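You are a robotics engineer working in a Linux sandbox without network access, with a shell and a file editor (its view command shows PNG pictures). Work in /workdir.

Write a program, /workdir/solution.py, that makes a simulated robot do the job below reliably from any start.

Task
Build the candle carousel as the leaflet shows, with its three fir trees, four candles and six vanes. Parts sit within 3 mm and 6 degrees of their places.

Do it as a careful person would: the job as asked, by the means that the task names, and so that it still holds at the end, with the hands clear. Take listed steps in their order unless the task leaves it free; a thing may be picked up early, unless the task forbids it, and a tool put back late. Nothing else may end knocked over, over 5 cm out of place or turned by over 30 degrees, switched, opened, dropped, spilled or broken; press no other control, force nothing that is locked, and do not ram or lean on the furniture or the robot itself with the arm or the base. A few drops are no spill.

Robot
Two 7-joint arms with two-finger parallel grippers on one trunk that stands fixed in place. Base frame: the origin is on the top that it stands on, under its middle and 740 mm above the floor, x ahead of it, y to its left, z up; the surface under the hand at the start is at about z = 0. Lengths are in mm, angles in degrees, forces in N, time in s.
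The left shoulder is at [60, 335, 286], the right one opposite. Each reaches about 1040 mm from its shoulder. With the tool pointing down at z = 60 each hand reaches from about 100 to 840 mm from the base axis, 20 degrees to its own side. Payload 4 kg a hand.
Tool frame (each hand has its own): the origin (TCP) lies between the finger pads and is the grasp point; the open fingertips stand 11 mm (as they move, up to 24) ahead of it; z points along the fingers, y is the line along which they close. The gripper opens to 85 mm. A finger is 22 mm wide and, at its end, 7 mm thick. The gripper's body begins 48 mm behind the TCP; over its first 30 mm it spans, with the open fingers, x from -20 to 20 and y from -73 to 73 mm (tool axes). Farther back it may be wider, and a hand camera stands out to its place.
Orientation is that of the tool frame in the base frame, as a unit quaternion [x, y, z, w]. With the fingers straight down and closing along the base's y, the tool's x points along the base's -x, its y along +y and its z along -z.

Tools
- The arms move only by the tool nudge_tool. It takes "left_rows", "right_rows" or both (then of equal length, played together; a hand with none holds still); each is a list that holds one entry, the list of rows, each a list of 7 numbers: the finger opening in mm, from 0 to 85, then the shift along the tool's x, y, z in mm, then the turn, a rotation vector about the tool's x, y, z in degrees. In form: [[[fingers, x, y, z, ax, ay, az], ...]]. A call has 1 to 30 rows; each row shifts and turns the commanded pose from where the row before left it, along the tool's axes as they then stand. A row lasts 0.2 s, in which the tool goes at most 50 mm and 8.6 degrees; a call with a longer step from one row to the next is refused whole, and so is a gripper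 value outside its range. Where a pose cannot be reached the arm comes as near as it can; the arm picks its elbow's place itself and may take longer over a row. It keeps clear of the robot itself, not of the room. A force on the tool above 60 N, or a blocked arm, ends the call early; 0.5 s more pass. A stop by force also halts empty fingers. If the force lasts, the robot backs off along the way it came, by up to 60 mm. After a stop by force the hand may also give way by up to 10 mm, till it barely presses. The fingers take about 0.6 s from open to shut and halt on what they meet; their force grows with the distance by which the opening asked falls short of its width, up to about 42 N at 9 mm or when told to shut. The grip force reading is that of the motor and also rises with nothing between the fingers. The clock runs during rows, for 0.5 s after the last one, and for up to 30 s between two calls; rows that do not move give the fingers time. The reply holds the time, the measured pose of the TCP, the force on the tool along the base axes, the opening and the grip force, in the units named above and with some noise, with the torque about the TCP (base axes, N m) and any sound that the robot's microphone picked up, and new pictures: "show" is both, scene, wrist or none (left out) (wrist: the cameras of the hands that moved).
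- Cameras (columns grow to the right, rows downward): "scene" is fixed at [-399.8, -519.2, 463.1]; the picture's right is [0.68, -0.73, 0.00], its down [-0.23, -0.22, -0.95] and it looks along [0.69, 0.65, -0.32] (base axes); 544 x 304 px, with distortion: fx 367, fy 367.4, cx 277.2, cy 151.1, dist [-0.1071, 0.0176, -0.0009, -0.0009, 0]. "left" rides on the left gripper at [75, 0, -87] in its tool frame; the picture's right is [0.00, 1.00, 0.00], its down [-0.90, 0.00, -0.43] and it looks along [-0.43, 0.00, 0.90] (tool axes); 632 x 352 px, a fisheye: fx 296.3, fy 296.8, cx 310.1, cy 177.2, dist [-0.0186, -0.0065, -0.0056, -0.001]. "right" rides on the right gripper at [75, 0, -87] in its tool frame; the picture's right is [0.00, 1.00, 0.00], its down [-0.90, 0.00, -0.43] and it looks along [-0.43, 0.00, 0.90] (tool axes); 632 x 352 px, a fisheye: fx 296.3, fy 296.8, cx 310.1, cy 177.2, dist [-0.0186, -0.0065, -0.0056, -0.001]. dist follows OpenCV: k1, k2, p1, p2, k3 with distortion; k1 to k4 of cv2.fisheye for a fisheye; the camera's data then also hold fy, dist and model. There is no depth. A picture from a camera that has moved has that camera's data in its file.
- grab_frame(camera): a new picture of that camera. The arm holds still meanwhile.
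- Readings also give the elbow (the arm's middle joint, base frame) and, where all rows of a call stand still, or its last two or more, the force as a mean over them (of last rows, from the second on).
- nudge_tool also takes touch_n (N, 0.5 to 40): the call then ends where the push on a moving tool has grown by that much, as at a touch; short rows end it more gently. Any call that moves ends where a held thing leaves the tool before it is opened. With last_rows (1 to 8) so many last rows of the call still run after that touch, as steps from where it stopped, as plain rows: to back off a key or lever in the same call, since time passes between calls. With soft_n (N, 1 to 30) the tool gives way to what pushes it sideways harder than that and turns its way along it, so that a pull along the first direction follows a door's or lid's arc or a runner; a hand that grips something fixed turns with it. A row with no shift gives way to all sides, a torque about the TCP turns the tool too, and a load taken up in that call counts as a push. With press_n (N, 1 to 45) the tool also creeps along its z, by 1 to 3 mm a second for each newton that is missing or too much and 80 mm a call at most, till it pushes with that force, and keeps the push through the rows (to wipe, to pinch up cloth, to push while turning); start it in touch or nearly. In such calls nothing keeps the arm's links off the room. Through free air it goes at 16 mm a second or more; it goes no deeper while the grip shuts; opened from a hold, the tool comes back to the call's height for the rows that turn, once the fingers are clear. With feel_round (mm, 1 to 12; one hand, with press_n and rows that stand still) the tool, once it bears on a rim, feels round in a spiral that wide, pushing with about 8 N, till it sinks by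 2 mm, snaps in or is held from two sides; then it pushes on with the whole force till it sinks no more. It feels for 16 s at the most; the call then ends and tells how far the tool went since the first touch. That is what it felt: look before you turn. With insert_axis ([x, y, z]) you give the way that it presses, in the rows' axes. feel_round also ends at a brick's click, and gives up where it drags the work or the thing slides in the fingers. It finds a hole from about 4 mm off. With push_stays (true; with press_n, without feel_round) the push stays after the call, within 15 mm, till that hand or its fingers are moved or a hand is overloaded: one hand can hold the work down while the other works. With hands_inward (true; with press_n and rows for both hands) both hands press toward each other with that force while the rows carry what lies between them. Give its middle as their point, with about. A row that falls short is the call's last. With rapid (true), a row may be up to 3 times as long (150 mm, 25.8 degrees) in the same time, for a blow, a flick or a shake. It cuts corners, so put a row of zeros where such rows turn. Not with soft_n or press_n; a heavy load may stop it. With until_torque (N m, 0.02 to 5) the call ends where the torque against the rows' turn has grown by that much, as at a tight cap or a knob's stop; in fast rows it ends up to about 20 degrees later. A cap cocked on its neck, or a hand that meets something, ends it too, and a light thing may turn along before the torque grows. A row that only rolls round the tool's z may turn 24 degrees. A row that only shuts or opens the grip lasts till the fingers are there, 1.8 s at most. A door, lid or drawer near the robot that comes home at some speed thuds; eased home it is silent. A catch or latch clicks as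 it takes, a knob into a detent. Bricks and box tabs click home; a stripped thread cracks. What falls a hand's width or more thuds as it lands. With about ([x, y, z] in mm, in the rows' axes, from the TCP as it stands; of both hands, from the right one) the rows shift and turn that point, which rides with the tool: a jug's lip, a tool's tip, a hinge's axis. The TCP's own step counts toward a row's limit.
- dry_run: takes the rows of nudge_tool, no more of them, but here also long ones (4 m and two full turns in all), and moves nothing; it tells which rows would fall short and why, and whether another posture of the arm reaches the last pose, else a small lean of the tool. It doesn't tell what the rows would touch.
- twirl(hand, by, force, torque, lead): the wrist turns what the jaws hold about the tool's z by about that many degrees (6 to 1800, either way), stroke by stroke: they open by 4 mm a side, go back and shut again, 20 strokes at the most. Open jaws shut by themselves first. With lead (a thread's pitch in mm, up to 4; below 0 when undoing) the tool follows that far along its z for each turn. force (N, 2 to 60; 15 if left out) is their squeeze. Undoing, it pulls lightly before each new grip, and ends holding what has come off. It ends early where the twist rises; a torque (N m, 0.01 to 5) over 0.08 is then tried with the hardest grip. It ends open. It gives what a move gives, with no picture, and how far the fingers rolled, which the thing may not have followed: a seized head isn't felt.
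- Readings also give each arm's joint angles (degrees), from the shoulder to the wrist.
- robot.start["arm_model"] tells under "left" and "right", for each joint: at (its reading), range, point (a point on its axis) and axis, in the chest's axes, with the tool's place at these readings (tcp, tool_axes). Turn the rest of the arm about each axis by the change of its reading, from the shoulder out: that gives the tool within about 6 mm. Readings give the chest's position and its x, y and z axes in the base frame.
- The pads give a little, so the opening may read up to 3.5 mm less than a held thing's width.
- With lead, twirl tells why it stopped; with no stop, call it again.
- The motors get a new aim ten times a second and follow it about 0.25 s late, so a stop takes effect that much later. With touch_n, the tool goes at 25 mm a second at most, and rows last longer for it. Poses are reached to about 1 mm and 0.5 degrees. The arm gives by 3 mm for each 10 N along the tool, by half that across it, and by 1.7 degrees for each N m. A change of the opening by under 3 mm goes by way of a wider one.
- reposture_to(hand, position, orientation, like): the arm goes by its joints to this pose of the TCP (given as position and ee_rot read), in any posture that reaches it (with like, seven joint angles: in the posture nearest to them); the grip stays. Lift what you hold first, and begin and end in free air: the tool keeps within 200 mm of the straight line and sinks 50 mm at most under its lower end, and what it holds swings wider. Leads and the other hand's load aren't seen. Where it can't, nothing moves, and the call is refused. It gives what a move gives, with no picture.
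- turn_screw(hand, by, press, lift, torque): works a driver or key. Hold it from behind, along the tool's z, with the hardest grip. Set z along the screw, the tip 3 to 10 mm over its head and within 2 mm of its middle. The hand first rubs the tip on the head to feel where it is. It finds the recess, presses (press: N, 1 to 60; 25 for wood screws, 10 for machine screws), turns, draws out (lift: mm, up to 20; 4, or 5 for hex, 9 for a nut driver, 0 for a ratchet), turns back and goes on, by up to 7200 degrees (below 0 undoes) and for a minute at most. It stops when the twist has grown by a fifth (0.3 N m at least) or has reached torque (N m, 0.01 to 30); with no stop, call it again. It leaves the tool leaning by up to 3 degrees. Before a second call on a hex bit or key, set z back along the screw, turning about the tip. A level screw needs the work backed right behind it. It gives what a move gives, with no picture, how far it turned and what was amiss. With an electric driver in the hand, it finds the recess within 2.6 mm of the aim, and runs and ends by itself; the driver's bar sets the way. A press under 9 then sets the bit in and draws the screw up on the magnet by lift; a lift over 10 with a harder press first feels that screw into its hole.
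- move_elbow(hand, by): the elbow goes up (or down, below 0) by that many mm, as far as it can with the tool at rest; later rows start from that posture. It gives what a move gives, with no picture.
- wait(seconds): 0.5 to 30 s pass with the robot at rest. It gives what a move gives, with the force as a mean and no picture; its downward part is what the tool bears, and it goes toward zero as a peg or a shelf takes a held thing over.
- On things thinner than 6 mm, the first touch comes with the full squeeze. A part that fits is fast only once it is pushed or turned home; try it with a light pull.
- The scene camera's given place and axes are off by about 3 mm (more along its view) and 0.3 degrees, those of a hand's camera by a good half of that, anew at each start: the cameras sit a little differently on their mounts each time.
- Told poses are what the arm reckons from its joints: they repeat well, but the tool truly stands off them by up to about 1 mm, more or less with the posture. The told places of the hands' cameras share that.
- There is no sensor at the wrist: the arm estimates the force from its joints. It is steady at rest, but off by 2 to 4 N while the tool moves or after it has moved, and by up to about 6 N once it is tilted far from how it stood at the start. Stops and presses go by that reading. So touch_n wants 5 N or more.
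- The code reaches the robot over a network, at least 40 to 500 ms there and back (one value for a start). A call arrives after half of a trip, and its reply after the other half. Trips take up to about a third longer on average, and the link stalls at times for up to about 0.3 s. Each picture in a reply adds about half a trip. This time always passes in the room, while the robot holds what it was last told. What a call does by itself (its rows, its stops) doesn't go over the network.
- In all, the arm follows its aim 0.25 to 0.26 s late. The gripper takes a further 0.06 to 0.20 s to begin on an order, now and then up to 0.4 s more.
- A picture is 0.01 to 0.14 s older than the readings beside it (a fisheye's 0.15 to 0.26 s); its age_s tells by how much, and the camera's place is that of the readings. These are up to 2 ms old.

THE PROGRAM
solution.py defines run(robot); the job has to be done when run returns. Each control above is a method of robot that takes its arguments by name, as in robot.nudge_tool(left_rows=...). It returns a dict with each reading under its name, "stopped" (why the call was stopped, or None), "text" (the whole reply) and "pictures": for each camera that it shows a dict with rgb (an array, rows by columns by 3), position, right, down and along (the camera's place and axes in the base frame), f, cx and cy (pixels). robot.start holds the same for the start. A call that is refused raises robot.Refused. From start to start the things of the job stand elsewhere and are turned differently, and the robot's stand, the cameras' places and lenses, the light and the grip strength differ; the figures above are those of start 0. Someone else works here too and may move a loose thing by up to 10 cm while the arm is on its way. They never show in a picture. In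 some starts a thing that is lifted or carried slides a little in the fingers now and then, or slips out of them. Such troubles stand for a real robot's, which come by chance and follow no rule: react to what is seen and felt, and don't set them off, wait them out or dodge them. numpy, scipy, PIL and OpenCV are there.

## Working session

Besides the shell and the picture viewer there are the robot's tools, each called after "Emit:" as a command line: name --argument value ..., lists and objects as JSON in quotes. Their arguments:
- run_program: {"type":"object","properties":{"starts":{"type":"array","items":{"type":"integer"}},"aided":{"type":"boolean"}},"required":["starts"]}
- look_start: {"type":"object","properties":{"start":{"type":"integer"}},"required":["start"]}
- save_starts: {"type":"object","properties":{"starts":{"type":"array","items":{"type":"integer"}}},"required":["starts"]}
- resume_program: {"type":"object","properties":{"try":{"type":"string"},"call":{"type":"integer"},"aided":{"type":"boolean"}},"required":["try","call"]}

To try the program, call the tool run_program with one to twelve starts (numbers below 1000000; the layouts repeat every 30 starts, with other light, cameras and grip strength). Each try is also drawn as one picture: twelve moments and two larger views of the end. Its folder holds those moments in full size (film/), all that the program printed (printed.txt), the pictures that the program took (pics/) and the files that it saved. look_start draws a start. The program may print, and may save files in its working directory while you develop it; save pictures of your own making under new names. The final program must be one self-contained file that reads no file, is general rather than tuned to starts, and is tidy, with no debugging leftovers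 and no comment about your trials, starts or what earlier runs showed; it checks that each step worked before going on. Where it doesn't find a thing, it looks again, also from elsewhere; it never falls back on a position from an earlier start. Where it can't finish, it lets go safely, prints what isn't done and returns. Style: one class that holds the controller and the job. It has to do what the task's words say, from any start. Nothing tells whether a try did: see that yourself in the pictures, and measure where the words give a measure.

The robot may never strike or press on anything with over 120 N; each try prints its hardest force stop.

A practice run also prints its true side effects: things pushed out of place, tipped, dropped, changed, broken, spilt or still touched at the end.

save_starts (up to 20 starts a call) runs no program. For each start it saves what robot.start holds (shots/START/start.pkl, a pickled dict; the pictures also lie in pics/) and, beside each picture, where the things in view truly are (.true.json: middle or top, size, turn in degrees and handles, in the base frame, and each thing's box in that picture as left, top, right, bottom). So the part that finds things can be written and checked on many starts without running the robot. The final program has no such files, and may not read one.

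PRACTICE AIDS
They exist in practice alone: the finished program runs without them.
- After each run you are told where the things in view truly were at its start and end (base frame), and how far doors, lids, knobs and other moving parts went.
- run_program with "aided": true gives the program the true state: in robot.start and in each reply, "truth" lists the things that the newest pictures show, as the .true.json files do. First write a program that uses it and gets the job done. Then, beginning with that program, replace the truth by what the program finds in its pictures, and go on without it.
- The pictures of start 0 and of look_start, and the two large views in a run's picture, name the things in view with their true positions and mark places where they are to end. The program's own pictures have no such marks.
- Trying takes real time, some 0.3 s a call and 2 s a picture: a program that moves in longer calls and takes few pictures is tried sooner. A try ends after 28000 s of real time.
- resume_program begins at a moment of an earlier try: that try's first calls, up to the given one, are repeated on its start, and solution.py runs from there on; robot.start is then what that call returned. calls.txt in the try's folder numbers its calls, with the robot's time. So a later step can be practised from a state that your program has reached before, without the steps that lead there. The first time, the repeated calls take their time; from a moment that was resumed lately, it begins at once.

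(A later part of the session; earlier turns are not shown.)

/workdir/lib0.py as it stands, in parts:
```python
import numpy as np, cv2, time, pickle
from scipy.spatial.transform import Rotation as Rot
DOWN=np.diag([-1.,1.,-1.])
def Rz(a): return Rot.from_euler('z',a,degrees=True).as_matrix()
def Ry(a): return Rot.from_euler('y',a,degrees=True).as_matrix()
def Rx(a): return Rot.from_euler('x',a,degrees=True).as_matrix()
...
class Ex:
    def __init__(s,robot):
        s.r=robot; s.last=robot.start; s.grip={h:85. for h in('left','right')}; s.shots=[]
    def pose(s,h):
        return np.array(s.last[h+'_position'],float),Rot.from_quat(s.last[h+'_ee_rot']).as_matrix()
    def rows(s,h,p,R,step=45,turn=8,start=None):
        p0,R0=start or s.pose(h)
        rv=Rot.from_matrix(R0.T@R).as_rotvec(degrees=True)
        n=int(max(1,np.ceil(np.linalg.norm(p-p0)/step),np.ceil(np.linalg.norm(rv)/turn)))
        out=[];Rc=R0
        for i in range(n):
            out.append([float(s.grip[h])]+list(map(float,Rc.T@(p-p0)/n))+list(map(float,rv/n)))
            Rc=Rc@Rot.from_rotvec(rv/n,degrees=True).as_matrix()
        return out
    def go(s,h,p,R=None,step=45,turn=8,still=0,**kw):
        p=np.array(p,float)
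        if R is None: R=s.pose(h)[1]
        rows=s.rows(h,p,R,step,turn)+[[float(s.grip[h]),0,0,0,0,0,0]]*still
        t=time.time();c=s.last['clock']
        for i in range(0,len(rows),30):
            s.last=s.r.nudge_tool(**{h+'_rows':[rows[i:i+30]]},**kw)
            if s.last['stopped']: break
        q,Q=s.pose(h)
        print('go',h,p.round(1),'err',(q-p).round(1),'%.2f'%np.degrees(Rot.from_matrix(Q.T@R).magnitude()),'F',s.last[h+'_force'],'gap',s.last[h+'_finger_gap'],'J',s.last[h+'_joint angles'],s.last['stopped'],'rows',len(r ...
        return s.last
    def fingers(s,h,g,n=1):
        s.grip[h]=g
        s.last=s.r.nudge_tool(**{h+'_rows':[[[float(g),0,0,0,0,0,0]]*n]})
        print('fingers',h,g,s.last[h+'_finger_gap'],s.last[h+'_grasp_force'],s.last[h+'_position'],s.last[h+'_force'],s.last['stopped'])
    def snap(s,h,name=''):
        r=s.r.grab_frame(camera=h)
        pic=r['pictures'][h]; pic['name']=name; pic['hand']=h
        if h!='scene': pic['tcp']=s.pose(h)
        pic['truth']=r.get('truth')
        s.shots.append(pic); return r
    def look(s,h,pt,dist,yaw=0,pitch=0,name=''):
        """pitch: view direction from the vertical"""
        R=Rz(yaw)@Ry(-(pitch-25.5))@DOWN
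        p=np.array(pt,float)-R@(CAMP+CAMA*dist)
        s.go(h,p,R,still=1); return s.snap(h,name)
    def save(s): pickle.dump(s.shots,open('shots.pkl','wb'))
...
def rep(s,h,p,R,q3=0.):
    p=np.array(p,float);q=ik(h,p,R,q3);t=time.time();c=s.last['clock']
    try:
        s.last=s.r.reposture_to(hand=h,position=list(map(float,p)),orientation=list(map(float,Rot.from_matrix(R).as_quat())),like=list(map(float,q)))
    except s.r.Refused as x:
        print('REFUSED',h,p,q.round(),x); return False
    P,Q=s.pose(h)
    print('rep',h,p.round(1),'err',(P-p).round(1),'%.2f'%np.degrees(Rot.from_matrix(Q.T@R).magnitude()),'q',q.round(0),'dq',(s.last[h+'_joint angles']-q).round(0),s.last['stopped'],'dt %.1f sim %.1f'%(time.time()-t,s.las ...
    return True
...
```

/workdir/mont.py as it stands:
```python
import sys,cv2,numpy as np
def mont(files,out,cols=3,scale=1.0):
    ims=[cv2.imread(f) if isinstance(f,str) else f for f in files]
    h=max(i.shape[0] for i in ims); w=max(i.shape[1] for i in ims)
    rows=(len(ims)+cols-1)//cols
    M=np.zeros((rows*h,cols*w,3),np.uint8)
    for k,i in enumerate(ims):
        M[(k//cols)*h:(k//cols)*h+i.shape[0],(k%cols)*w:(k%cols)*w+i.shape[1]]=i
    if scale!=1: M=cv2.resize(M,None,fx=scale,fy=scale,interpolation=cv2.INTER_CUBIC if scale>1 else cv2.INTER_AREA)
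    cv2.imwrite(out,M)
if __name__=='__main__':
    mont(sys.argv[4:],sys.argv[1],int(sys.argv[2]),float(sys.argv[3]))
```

```bash
cd /workdir; ls runs; cut -c1-200 runs/*_start26/printed.txt; grep ^T runs/*_start18/printed.txt
```

```text
003_start1
004_start4
005_start18
005_start26
T0 1798024737.5158532
rep right [ 350. -350.  350.] err [ 0.4 -0.4  0.4] 0.11 q [ -4.  -3.   0. 101.  -0.  81.   4.] dq [11. -0. 10.  0.  1.  0. -0.] None dt 3.9 sim 7.3
rep left [400. 300. 400.] err [ 0.5 -0.2 -0.5] 0.19 q [ 5.  4.  0. 86.  0. 91. 25.] dq [ 7.  0.  8.  0. -1.  0.  1.] None dt 5.6 sim 9.6
.001]
left_force: [0.1, -1.1, -1.3]
left_wrist_torque: [-0.01, 0.07, -0.09]
left_finger_gap: 85.3
left_grasp_force: 0.0
left_joint angles: [12.5, 3.7, 8.5, 85.7, -0.6, 90.8, 25.9]
left_elbow: [88.1, 328.9, 706.0]
right_position: [350.5, -350.2, 350.3]
right_ee_rot: [1.0, 0.0, -0.001, 0.0]
right_force: [1.6, 1.0, 0.1]
right_wrist_torque: [-0.15, 0.34, 0.03]
right_finger_gap: 85.3
right_grasp_force: 0.1
right_joint angles: [6.7, -2.9, 10.3, 101.4, 0.5, 81.6, 3.6]
right_elbow: [40.2, -338.0, 706.1]
chest position: [-0.1, -0.1, 285.9]
chest axes: [[1.0, 0.0, 0.0], [0.0, 1.0, 0.0], [0.0, 0.0, 1.0]]
go left [400. 300. 300.] err [-0.3  1.   0.5] 0.25 F [0.2, 0.0, 0.1] gap 85.3 J [11.9, 5.3, 7.9, 102.3, -0.8, 72.3, 26.2] None rows 3 dt 1.1 sim 1.5
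go left [400. 300. 400.] err [-0.3 -0.6  0.4] 0.41 F [0.6, -0.3, -3.0] gap 85.3 J [11.9, 3.3, 7.7, 85.9, -0.6, 90.6, 26.1] None rows 3 dt 0.8 sim 1.5
go left [400. 300. 300.] err [ 0.1  0.3 -0.9] 0.46 F [-0.2, -0.2, -0.5] gap 85.3 J [11.4, 5.8, 7.2, 101.9, -0.5, 72.6, 25.7] None rows 3 dt 1.0 sim 1.5
go left [400. 300. 400.] err [-0.3  0.1  0.3] 0.19 F [0.0, 0.0, -1.9] gap 85.3 J [11.3, 3.3, 7.1, 85.9, -0.5, 90.6, 25.7] None rows 3 dt 0.7 sim 1.5
rep left [400. 300. 400.] err [-0.1  0.2 -0.2] 0.15 q [ 5.  4.  0. 86.  0. 91. 25.] dq [ 6. -0.  7.  0. -1.  0.  1.] None dt 1.5 sim 1.5
go left [400. 300. 300.] err [ 0.1  0.1 -0.5] 0.19 F [-0.9, -0.4, -2.2] gap 85.3 J [10.6, 5.7, 6.6, 102.0, -0.8, 72.5, 26.1] None rows 10 dt 1.9 sim 3.0
go left [400. 300. 400.] err [-1.  -0.3  0.2] 0.37 F [-0.8, 1.7, -2.1] gap 85.3 J [10.9, 3.2, 6.3, 86.1, -0.2, 90.4, 25.6] None rows 11 dt 1.6 sim 3.2
go left [400. 300. 400.] err [ 0.9 -0.1 -0.2] 0.31 F [-1.5, 0.8, -0.9] gap 85.3 J [10.8, 3.5, 6.4, 85.9, -0.3, 90.4, 25.8] None rows 11 dt 2.1 sim 3.1
go left [400. 300. 350.] err [-0.6  0.3  0.2] 0.36 F [-0.4, 0.2, -1.1] gap 85.3 J [10.5, 3.9, 6.1, 94.5, -0.3, 81.6, 25.3] None rows 2 dt 1.6 sim 2.9
go left [400. 300. 350.] err [ 0.3 -0.2  0.1] 0.43 F [1.4, -0.2, -0.6] gap 85.3 J [10.3, 4.2, 6.3, 94.2, -0.7, 81.8, 25.7] None rows 1 dt 1.1 sim 1.1
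go left [400. 300. 350.] err [ 0.3 -0.4 -0.3] 0.20 F [0.7, 0.0, -2.8] gap 85.3 J [10.6, 4.0, 6.1, 94.5, -0.3, 81.5, 25.7] None rows 1 dt 0.6 sim 1.1
go left [400. 300. 350.] err [-0.6  0.4 -0.2] 0.30 F [-1.0, -1.5, -0.9] gap 85.3 J [10.5, 3.8, 6.1, 94.6, -0.3, 81.5, 25.8] None rows 1 dt 0.6 sim 1.1
go left [400. 300. 350.] err [0.7 0.4 0. ] 0.30 F [-0.4, 0.4, -0.7] gap 85.3 J [10.3, 4.2, 6.3, 94.1, -0.7, 81.9, 26.3] None rows 1 dt 0.6 sim 1.1
go left [400. 300. 350.] err [-0.4 -0.4  0.2] 0.30 F [-0.5, 2.3, -2.7] gap 85.3 J [10.3, 4.1, 6.2, 94.3, -0.7, 81.9, 26.2] None rows 1 dt 0.6 sim 1.2
go left [400. 300. 350.] err [-0.3  0.   0. ] 0.43 F [0.9, 0.9, -1.1] gap 85.3 J [10.6, 3.9, 6.1, 94.6, -0.3, 81.5, 25.3] None rows 1 dt 0.8 sim 1.1
0 [-0.26  0.15  0.  ] [0.967, -0.256, 0.001, -0.002] 44.4 0.64
0 [-0.17  0.1   0.  ] [0.967, -0.256, 0.001, -0.002] 45.5 0.67
0.2 [-0.26  0.15  0.  ] [0.967, -0.256, 0.001, -0.002] 46.5 0.62
0.2 [-0.26  0.15  0.  ] [0.967, -0.256, 0.001, -0.002] 47.6 0.54
0.2 [ 0.73  0.27 -0.1 ] [0.967, -0.256, 0.001, -0.002] 48.8 0.87
0.2 [0.73 0.27 0.  ] [0.967, -0.256, 0.001, -0.002] 50.0 0.57
-0.2 [0.68 0.18 0.  ] [0.967, -0.256, 0.001, -0.002] 51.0 0.57
-0.2 [0.73 0.27 0.  ] [0.967, -0.256, 0.001, -0.002] 52.1 0.55
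-0.2 [-0.22  0.01  0.  ] [0.967, -0.256, 0.001, -0.002] 53.2 0.63
-0.2 [-0.17  0.1  -0.1 ] [0.967, -0.256, 0.001, -0.002] 54.3 0.9
0.5 [-0.17  0.1  -0.1 ] [0.967, -0.256, 0.001, -0.002] 55.5 0.6
0.5 [ 1.13 -0.65  0.1 ] [0.967, -0.256, 0.001, -0.002] 56.5 0.59
-0.5 [ 1.04 -0.6   0.1 ] [0.967, -0.256, 0.001, -0.002] 57.6 0.53
-0.5 [-0.26  0.15 -0.1 ] [0.967, -0.256, 0.001, -0.002] 58.7 0.54
1 [ 1.04 -0.6  -0.1 ] [0.967, -0.256, 0.001, -0.002] 59.9 1.23
-1 [-0.26  0.15  0.2 ] [0.967, -0.256, 0.001, -0.002] 60.9 0.92
rep left [400. 300. 300.] err [ 0.1 -0.1 -0.5] 0.36 q [  5.   6.   0. 102.   0.  72.  25.] dq [ 5. -0.  6.  0. -1. -0.  1.] None dt 1.4 sim 1.6
rep left [400. 300. 290.] err [ 0.3 -0.5 -0.1] 0.43 q [  5.   6.   0. 103.   0.  71.  25.] dq [-1. -0. -1.  0.  0. -0. -0.] None dt 0.8 sim 1.2
rep left [400. 300. 290.] err [ 0.2 -0.7  0. ] 0.28 q [  5.   6.   0. 103.  -0.  71. 115.] dq [-3.  0. -3. -0.  0. -0. -0.] None dt 2.8 sim 5.5
rep left [500. 100. 350.] err [-0.1 -0.1  0. ] 0.12 q [ 28.  26.   0.  65.   0.  89. -48.] dq [ 1.  0.  2. -0. -1.  0.  1.] None dt 5.0 sim 9.3
snap 3.071631908416748
go left [500. 100. 350.] err [-0.1 -0.1  0.1] 0.00 F [-1.2, 0.9, -0.9] gap 85.3 J [28.3, 25.7, 1.5, 65.3, -0.6, 89.1, -47.0] None rows 1 dt 1.9 sim 1.7
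snap 1.8685650825500488
rep left [400. 120. 330.] err [0.1 0.3 0. ] 0.26 q [ 32.  12.   0.  88.   0.  80. -32.] dq [-3.  0. -4. -0.  1. -0. -1.] None dt 1.6 sim 2.3
rep right [ 420. -100.  420.] err [ 0.1 -0.2  0.1] 0.25 q [ -8.  12.   0. 106. -64.  85. -62.] dq [ 0. -0.  0.  0. -0.  0.  0.] None dt 3.3 sim 4.3
rep left [400. 120. 330.] err [ 0.2  0.3 -0.3] 0.20 q [ 32.  12.   0.  88.   0.  80. -32.] dq [-3.  0. -4. -0.  1. -0. -1.] None dt 0.9 sim 1.1
fingers left 85 85.3 0.0 [400.1, 120.3, 329.7] [0.8, 1.8, -0.1] None
rep left [400. 120. 330.] err [-0.2  0.4 -0.1] 0.30 q [  32.   12.    0.   88.    0.   80. -122.] dq [ 1. -0.  1.  0. -0. -0.  1.] None dt 3.1 sim 6.2
fingers left 85 85.3 0.0 [399.8, 120.4, 329.9] [-0.8, 0.1, -2.0] None
rep left [400. 120. 330.] err [ 0.4  0.2 -0.3] 0.18 q [32. 12.  0. 88.  0. 80. 58.] dq [-2. -0. -2.  0.  0. -0. -0.] None dt 5.8 sim 10.9
fingers left 85 85.3 0.0 [400.3, 120.1, 329.7] [-0.1, 0.6, -0.8] None
rep left [400. 120. 330.] err [ 0.3  0.1 -0.3] 0.18 q [32. 12.  0. 88.  0. 80. 58.] dq [-2. -0. -2.  0.  0. -0. -0.] None dt 0.8 sim 1.8
fingers left 30 30.0 0.0 [400.3, 120.1, 329.6] [0.4, -0.1, -0.9] None
rep left [400. 120. 330.] err [ 0.1 -0.3  0. ] 0.23 q [  32.   12.    0.   88.    0.   80. -122.] dq [ 1. -0.  2.  0. -0. -0.  1.] None dt 5.7 sim 10.7
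fingers left 30 30.0 0.1 [400.1, 119.7, 330.0] [-1.2, 0.0, 0.0] None
rep left [400. 120. 330.] err [ 0.1 -0.3  0. ] 0.23 q [  32.   12.    0.   88.    0.   80. -122.] dq [ 1. -0.  2.  0. -0. -0.  1.] None dt 1.1 sim 1.8
fingers left 0 0.0 28.7 [400.1, 119.7, 330.0] [-1.4, 0.2, -0.1] None
rep left [400. 120. 330.] err [ 0.2  0.2 -0.2] 0.20 q [ 32.  12.   0.  88.   0.  80. -32.] dq [-3.  0. -3. -0.  1.  0. -1.] None dt 3.3 sim 6.2
fingers left 0 0.0 28.8 [400.1, 120.2, 329.8] [-0.7, -0.3, -1.9] None
T1 1798024833.0638237
T0 1798024733.6244307
T1 1798024818.1769488
```

```bash
cd /workdir; cat > cam.py <<'E'
import numpy as np,cv2,pickle
np.set_printoptions(suppress=True,linewidth=200,precision=2)
def axes(p):
    M=np.array([p['right'],p['down'],p['along']],float).T
    u,_,v=np.linalg.svd(M); return u@v
def proj(p,X):
    c=(np.asarray(X,float)-p['position'])@axes(p)
    r=np.hypot(c[...,0],c[...,1]); t=np.arctan2(r,c[...,2]); k=p['dist']; t2=t*t
    d=t*(1+t2*(k[0]+t2*(k[1]+t2*(k[2]+t2*k[3]))))/np.maximum(r,1e-9)
    return np.stack([p['cx']+p['f']*d*c[...,0],p['cy']+p['fy']*d*c[...,1]],-1)
def ray(p,uv):
    uv=np.asarray(uv,float); x=(uv[...,0]-p['cx'])/p['f']; y=(uv[...,1]-p['cy'])/p['fy']
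    d=np.hypot(x,y); t=d.copy(); k=p['dist']
    for _ in range(12):
        t2=t*t; t=d/(1+t2*(k[0]+t2*(k[1]+t2*(k[2]+t2*k[3]))))
    s=np.sin(t)/np.maximum(d,1e-9)
    return np.stack([x*s,y*s,np.cos(t)],-1)@axes(p).T
def onz(p,uv,z):
    v=ray(p,uv); return p['position']+v*((z-p['position'][2])/v[...,2])[...,None]
def plane(p,o,ex,ey,xr,yr,s=2,grid=None,gamma=1):
    xs=np.arange(xr[0],xr[1],1/s);ys=np.arange(yr[0],yr[1],1/s)
    X=np.array(o,float)+xs[None,:,None]*np.array(ex,float)+ys[:,None,None]*np.array(ey,float)
    uv=proj(p,X).astype(np.float32)
    im=cv2.remap(p['rgb'],uv[...,0],uv[...,1],cv2.INTER_CUBIC)[...,::-1].copy()
    if gamma!=1: im=(255*(im/255.)**gamma).astype(np.uint8)
    if grid:
        ov=im.copy()
        for x in range(int(np.ceil(xr[0]/grid))*grid,int(xr[1]),grid):
            u=int((x-xr[0])*s);cv2.line(ov,(u,0),(u,9999),(255,255,0),1);cv2.putText(im,str(x),(u+1,10),0,.33,(0,255,255));cv2.putText(ov,str(x),(u+1,10),0,.33,(0,255,255))
        for y in range(int(np.ceil(yr[0]/grid))*grid,int(yr[1]),grid):
            u=int((y-yr[0])*s);cv2.line(ov,(0,u),(9999,u),(255,255,0),1);cv2.putText(im,str(y),(1,u-1),0,.33,(0,255,255));cv2.putText(ov,str(y),(1,u-1),0,.33,(0,255,255))
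        im=cv2.addWeighted(im,.7,ov,.3,0)
    return im
def tri(obs):
    A=np.zeros((3,3));b=np.zeros(3)
    for p,uv in obs:
        v=ray(p,uv);M=np.eye(3)-np.outer(v,v);A+=M;b+=M@p['position']
    return np.linalg.solve(A,b)
E
python3 - <<'E'
from cam import *
from mont import mont
S=pickle.load(open('runs/005_start26/shots.pkl','rb'))[1:]
ims=[plane(s,s['other'][0],[1,0,0],[0,0,-1],(-130,130),(-260,40),1.8,20,.55) for s in S]
mont([ims[i] for i in (0,1,2,3,5,6)],'v/a.png',3)
E
```

```text
(no output)
```

View /workdir/v/a.png

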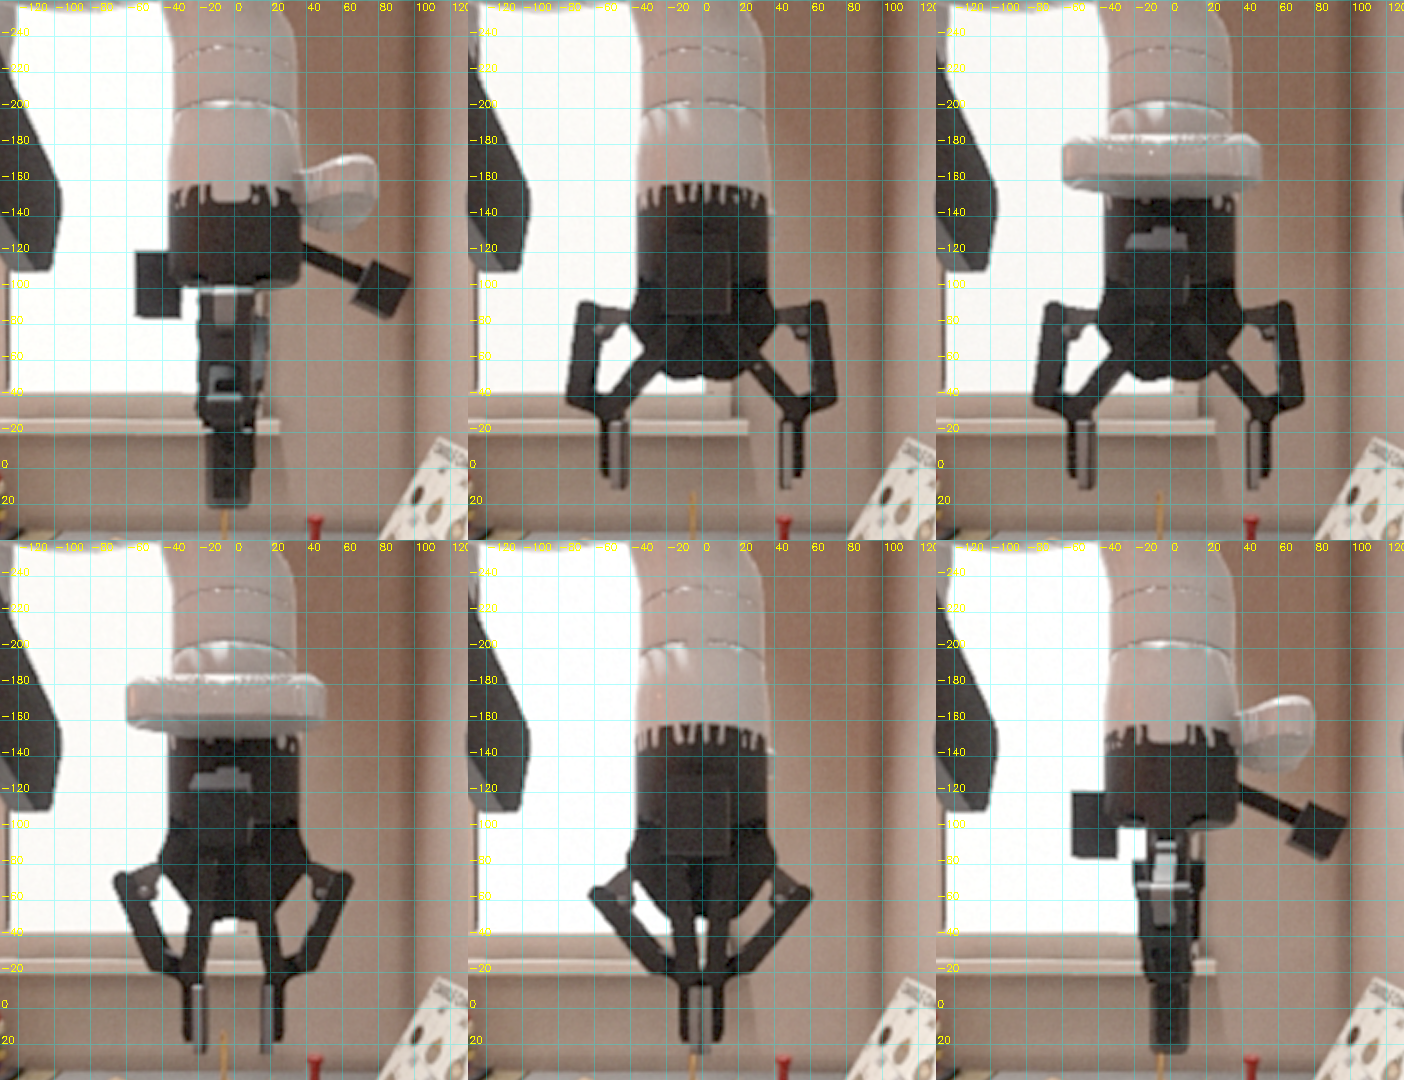

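```bash
cd /workdir; python3 - <<'E'
from cam import *
from mont import mont
S=pickle.load(open('runs/004_start4/shots.pkl','rb'))
def side(i,xy,zr,s=5,w=35,g=.7):
    p=S[i]; d=np.array([xy[0],xy[1],0])-p['position']; d[2]=0; d/=np.linalg.norm(d)
    return plane(p,[xy[0],xy[1],0],[d[1],-d[0],0],[0,0,-1],(-w,w),(-zr[1],-zr[0]),s,10,g)
def top(i,xyz,w=35,s=5,g=.7): return plane(S[i],xyz,[0,-1,0],[-1,0,0],(-w,w),(-w,w),s,10,g)
ims=[side(3,(404,-207),(-20,60)),side(6,(546,-303),(-8,72)),side(9,(414,-319),(-20,60)),side(12,(250,-120),(15,95)),side(16,(379,45),(160,240)),
top(0,(404,-207,12),70,2.5),top(0,(404,-207,34),17.5,10),top(7,(414,-319,30),17.5,10,1.5),top(13,(379,45,24),125,1.4),top(21,(587,381,22),43,4.1,.5),
top(17,(506,493,110),17.5,10,.6),top(22,(587,381,42),17.5,10,.5),top(8,(414,-319,30),17.5,10),top(22,(587,381,22),43,4.1,.5),side(18,(506,493),(-30,140),2.3,70)]
mont(ims,'v/a.png',5)
E
```

```text
(no output)
```

View /workdir/v/a.png

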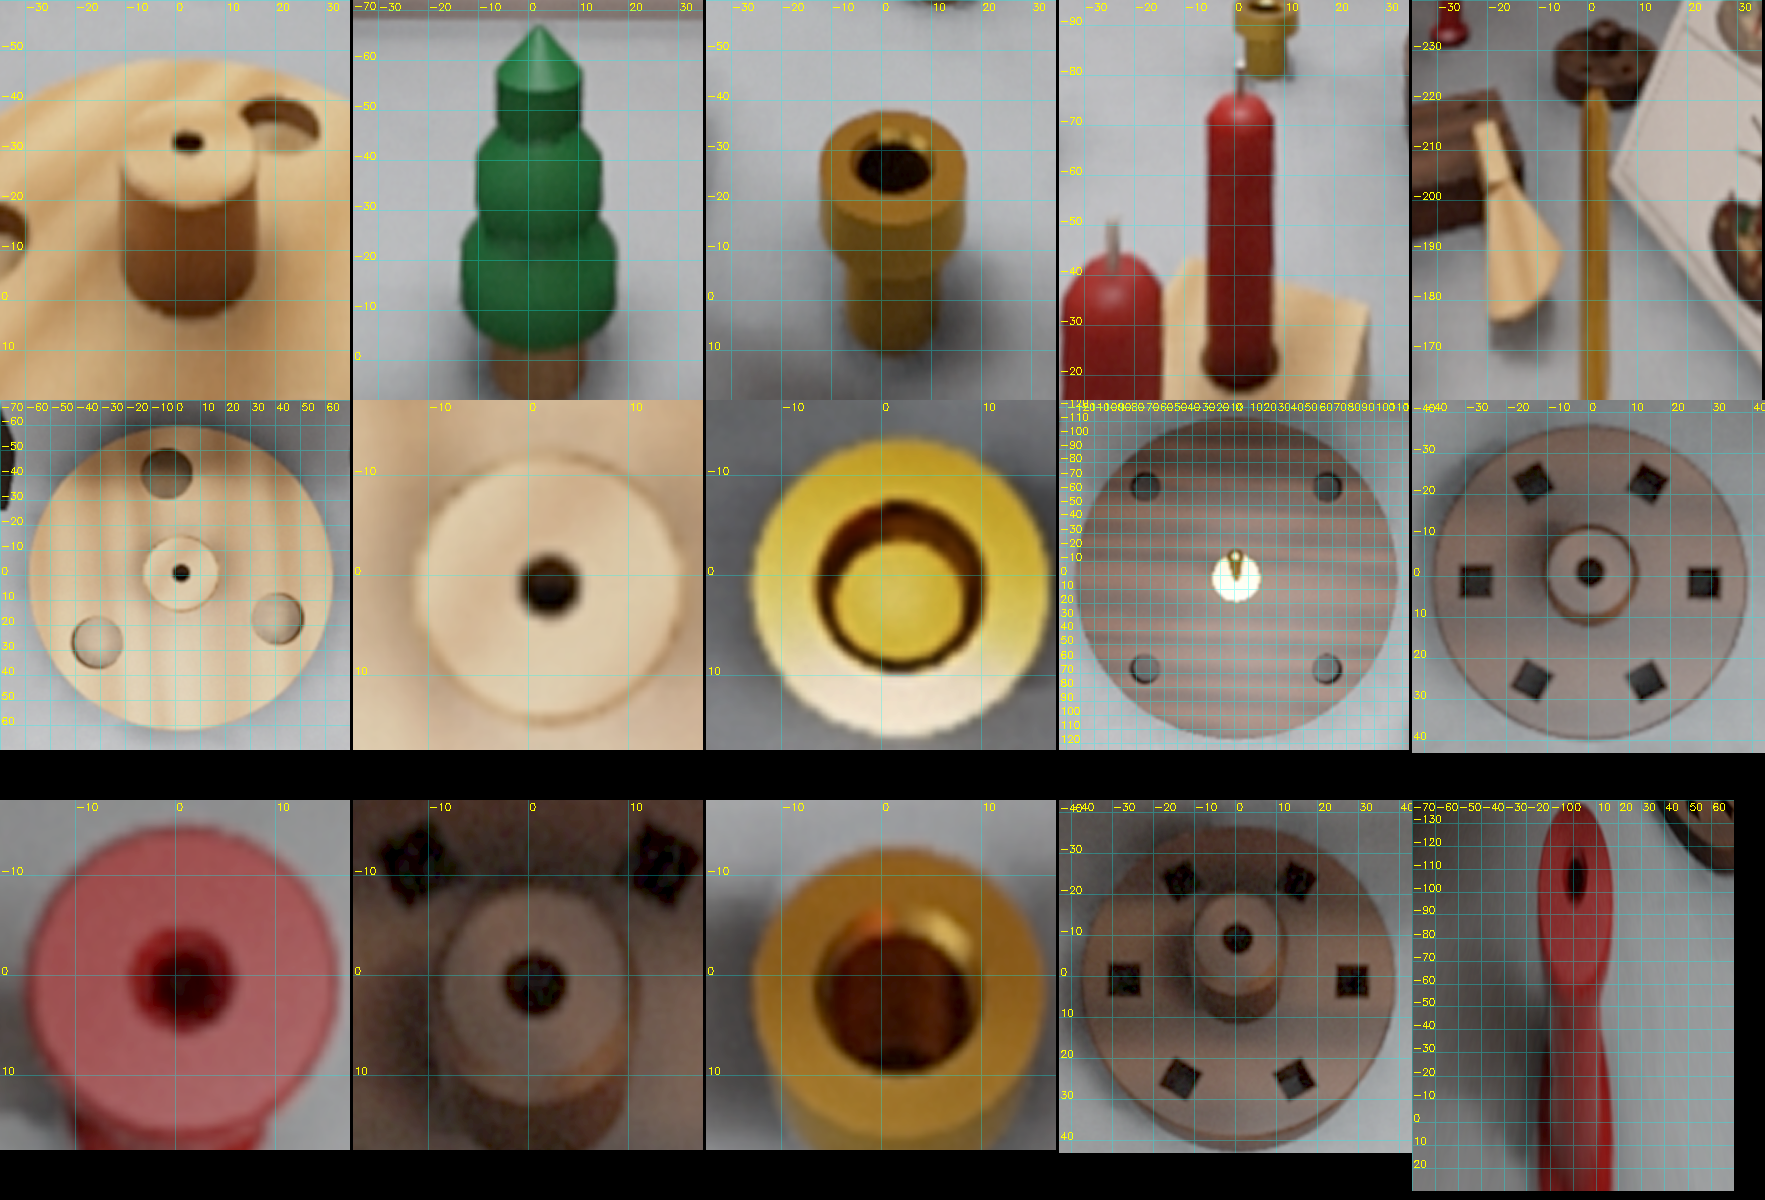

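```bash
cd /workdir; python3 - <<'E'
s=open('lib0.py').read()
s=s.replace("s.shots=[]\n","s.shots=[]; s.cmd={h:s.pose(h) for h in('left','right')}\n")
s=s.replace("p0,R0=start or s.pose(h)","p0,R0=s.cmd[h]")
s=s.replace("if R is None: R=s.pose(h)[1]","if R is None: R=s.cmd[h][1]")
s=s.replace("        q,Q=s.pose(h)\n","        q,Q=s.pose(h); s.cmd[h]=(q,Q) if s.last['stopped'] else (p,R)\n")
s=s.replace("    P,Q=s.pose(h)\n","    P,Q=s.pose(h); s.cmd[h]=(p,R)\n")
s=s.replace("import numpy as np, cv2, time, pickle","import numpy as np, cv2, time, pickle, builtins\n_log=open('log.txt','w')\ndef print(*a): builtins.print(*a,file=_log,flush=True)")
s=s.replace("pic['truth']=r.get('truth')","pic['truth']=r.get('truth'); pic['poses']={k:s.pose(k) for k in s.cmd}; pic['gaps']={k:s.last[k+'_finger_gap'] for k in s.cmd}")
open('lib0.py','w').write(s)
E
cat > body.py <<'E'
def run(robot):
    e=Ex(robot)
    e.rep('right',[400,-330,350],Rz(45)@DOWN)
    h='left'
    v=np.array([184,71,11.])
    e.rep(h,[200,130,300],Rz(-90)@DOWN)
    e.go(h,[170,90,200])
    for d,yaw,pitch in[(150,-90,0),(150,-90,30),(150,-90,58),(150,-135,50),(150,-180,0),(150,-180,45),(150,-225,35),(150,-270,30),(150,-270,0)]:
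        e.look(h,v,d,yaw,pitch,'vane')
    e.go(h,[184,100,300],Rz(180)@DOWN)
    def show(h,name,xy,z,w,bot):
        o='left' if h=='right' else 'right'; sg=1 if h=='left' else -1
        R=Rz(180)@DOWN
        e.rep(h,[xy[0],xy[1],300],R)
        e.grip[h]=w+16
        e.go(h,[xy[0],xy[1],z+60],R,still=1); e.snap(h,name+'_pre')
        e.go(h,[xy[0],xy[1],z],R,step=15)
        e.fingers(h,0)
        e.go(h,[xy[0],xy[1],350],R)
        e.go(h,[400,30*sg,350],R,still=1); e.snap(h,name+'_held')
        pt=[400,30*sg,350-z+bot]
        e.look(o,pt,165,90*sg,90,name+'_side')
        e.go(h,[400,30*sg,350],Rx(-35*sg)@R,still=1);e.snap(o,name+'_below')
        e.go(h,[xy[0],xy[1],350],R)
        e.go(h,[xy[0],xy[1],z+25],R)
        e.go(h,[xy[0],xy[1],z-2],R,step=3,touch_n=6)
        print(e.last['text'][:300])
        e.fingers(h,w+16)
        e.go(h,[xy[0],xy[1],300],R)
    e.rep('right',[400,-150,400],Rz(90)@Ry(-64.5)@DOWN)
    show(h,'column',(472,391),112,32,20)
    show(h,'hub',(498,289),49,22,0)
    e.rep('left',[400,200,400],Rz(-90)@Ry(-64.5)@DOWN)
    h='right'
    show(h,'turntable',(464,-162),40,27,0)
    show(h,'tree',(354,-243),53,26,10)
    show(h,'socket',(364,-159),41,30,0)
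    show(h,'candle',(286,-119),70,14,8)
    e.save()
E
cat lib0.py body.py > solution.py
```

```text
(no output)
```

Emit:
run_program --starts '[13]' --aided true

```text
start 13: the program ran to its end; ended at 214 s after 126 calls; force stops 0; side effects: none; picture: runs/006_start13/film.png
truly, at the start (base frame, mm): carousel base middle [363.0, 44.0, 112.0], turned -87.0 degrees; carousel turntable middle [464.0, -162.0, 17.0], turned -92.0 degrees; wooden fir tree middle [354.0, -243.0, 35.0], turned 164.0 degrees; wooden fir tree middle [409.0, -324.0, 35.0], turned -124.0 degrees; wooden fir tree middle [605.0, -227.0, 35.0], turned -113.0 degrees; brass candle socket middle [277.0, -405.0, 15.0], turned 140.0 degrees; small red candle middle [286.0, -119.0, 47.0], turned -88.0 degrees; brass candle socket middle [485.0, -374.0, 15.0], turned -95.0 degrees; small red candle middle [288.0, -169.0, 47.0], turned -88.0 degrees; brass candle socket middle [364.0, -159.0, 15.0], turned 178.0 degrees; small red candle middle [290.0, -219.0, 47.0], turned -88.0 degrees; brass candle socket middle [208.0, -100.0, 15.0], turned 158.0 degrees; small red candle middle [292.0, -269.0, 47.0], turned -88.0 degrees; turned column middle [472.0, 391.0, 55.0], turned 81.0 degrees; fan hub middle [498.0, 289.0, 21.0], turned -88.0 degrees; fan vane middle [184.0, 71.0, 11.0], turned -90.0 degrees
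truly, at the end (base frame, mm): carousel base middle [363.0, 44.0, 112.0], turned -87.0 degrees; carousel turntable middle [446.0, -63.0, 19.0], turned 1.0 degrees; wooden fir tree middle [354.0, -242.0, 35.0], turned 164.0 degrees; wooden fir tree middle [409.0, -324.0, 35.0], turned -124.0 degrees; wooden fir tree middle [605.0, -227.0, 35.0], turned -113.0 degrees; brass candle socket middle [277.0, -405.0, 15.0], turned 140.0 degrees; small red candle middle [286.0, -119.0, 47.0], turned -88.0 degrees; brass candle socket middle [485.0, -374.0, 15.0], turned -95.0 degrees; small red candle middle [288.0, -169.0, 47.0], turned -88.0 degrees; brass candle socket middle [364.0, -159.0, 15.0], turned 178.0 degrees; small red candle middle [290.0, -219.0, 47.0], turned -88.0 degrees; brass candle socket middle [208.0, -100.0, 15.0], turned 158.0 degrees; small red candle middle [292.0, -269.0, 47.0], turned -88.0 degrees; turned column middle [473.0, 391.0, 55.0], turned 81.0 degrees; fan hub middle [499.0, 288.0, 21.0], turned -88.0 degrees; fan vane middle [184.0, 71.0, 11.0], turned -90.0 degrees
```

```bash
cd /workdir; grep -E "stopped|fingers|REF|touch" runs/006_start13/log.txt | sed 's/J \[[^]]*\]//' | cut -c1-330; python3 - <<'E'
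from cam import *
from mont import mont
S=pickle.load(open('runs/006_start13/shots.pkl','rb'))
ims=[cv2.resize(cv2.cvtColor(s['rgb'][::-1,::-1][65:285,190:450].copy(),cv2.COLOR_RGB2BGR),None,fx=2.2,fy=2.2,interpolation=cv2.INTER_CUBIC) for s in S if s['name']=='vane']
mont(ims,'v/a.png',3)
ims=[]
for k in('_pre','_held','_side','_below'):
    ims+=[cv2.cvtColor(s['rgb'][::-1,::-1][30:280,195:445].copy(),cv2.COLOR_RGB2BGR) for s in S if s['name'].endswith(k)]
mont(ims,'v/b.png',6,1.25)
E
```

```text
fingers left 0 31.2 37.3 [471.8, 390.6, 112.0] [1.4, 0.9, 1.7] None
fingers left 48 48.0 0.1 [471.9, 390.4, 109.7] [0.3, 0.9, -0.1] None
fingers left 0 21.8 37.9 [497.7, 289.1, 48.7] [1.0, 1.4, 1.1] None
fingers left 38 37.8 0.0 [498.4, 289.1, 47.1] [1.7, 0.5, 1.2] None
fingers right 0 28.1 37.6 [463.7, -162.0, 40.1] [0.3, -0.2, 0.2] None
go right [ 464. -162.  350.] err [-32.3  73.5   9.8] 20.06 F [0.7, 1.6, -1.1] gap 0.0  stopped in row 4 (right hand): the held thing left the tool; the commanded pose is now the measured one rows 5 dt 1.2 sim 1.6
fingers right 43 43.3 0.0 [460.4, -162.8, 34.6] [-0.2, 0.4, 0.6] None
fingers right 0 26.1 38.2 [354.6, -243.0, 53.0] [0.7, 0.2, 1.7] None
go right [ 354. -243.   51.] err [0.  0.5 1.9] 0.00 F [-0.3, 1.1, 2.7] gap 26.1  stopped in row 9 (right hand): the force on the tool changed by as much as was asked; the commanded pose now lies on the row's line, as far along as the tool got rows 9 dt 1.5 sim 2.7
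fingers right 42 42.1 0.1 [354.0, -242.5, 52.9] [-0.7, 1.1, 2.0] None
fingers right 0 30.0 38.1 [364.2, -159.2, 41.0] [0.2, 0.8, 0.4] None
go right [ 364. -159.   39.] err [0.9 0.  2. ] 0.11 F [0.3, 0.5, 1.2] gap 30.0  stopped in row 9 (right hand): the force on the tool changed by as much as was asked; the commanded pose now lies on the row's line, as far along as the tool got rows 9 dt 2.3 sim 2.6
fingers right 46 45.6 0.1 [364.9, -159.0, 41.0] [0.3, 0.6, 0.8] None
fingers right 0 14.0 37.9 [286.3, -118.8, 70.5] [0.3, -0.3, 1.2] None
go right [ 286. -119.   68.] err [0.3 0.5 2.4] 0.20 F [-1.1, 0.5, 1.4] gap 14.0  stopped in row 9 (right hand): the force on the tool changed by as much as was asked; the commanded pose now lies on the row's line, as far along as the tool got rows 9 dt 1.8 sim 2.7
fingers right 30 30.4 0.0 [286.3, -118.4, 70.3] [-1.3, 0.5, 0.8] None
```

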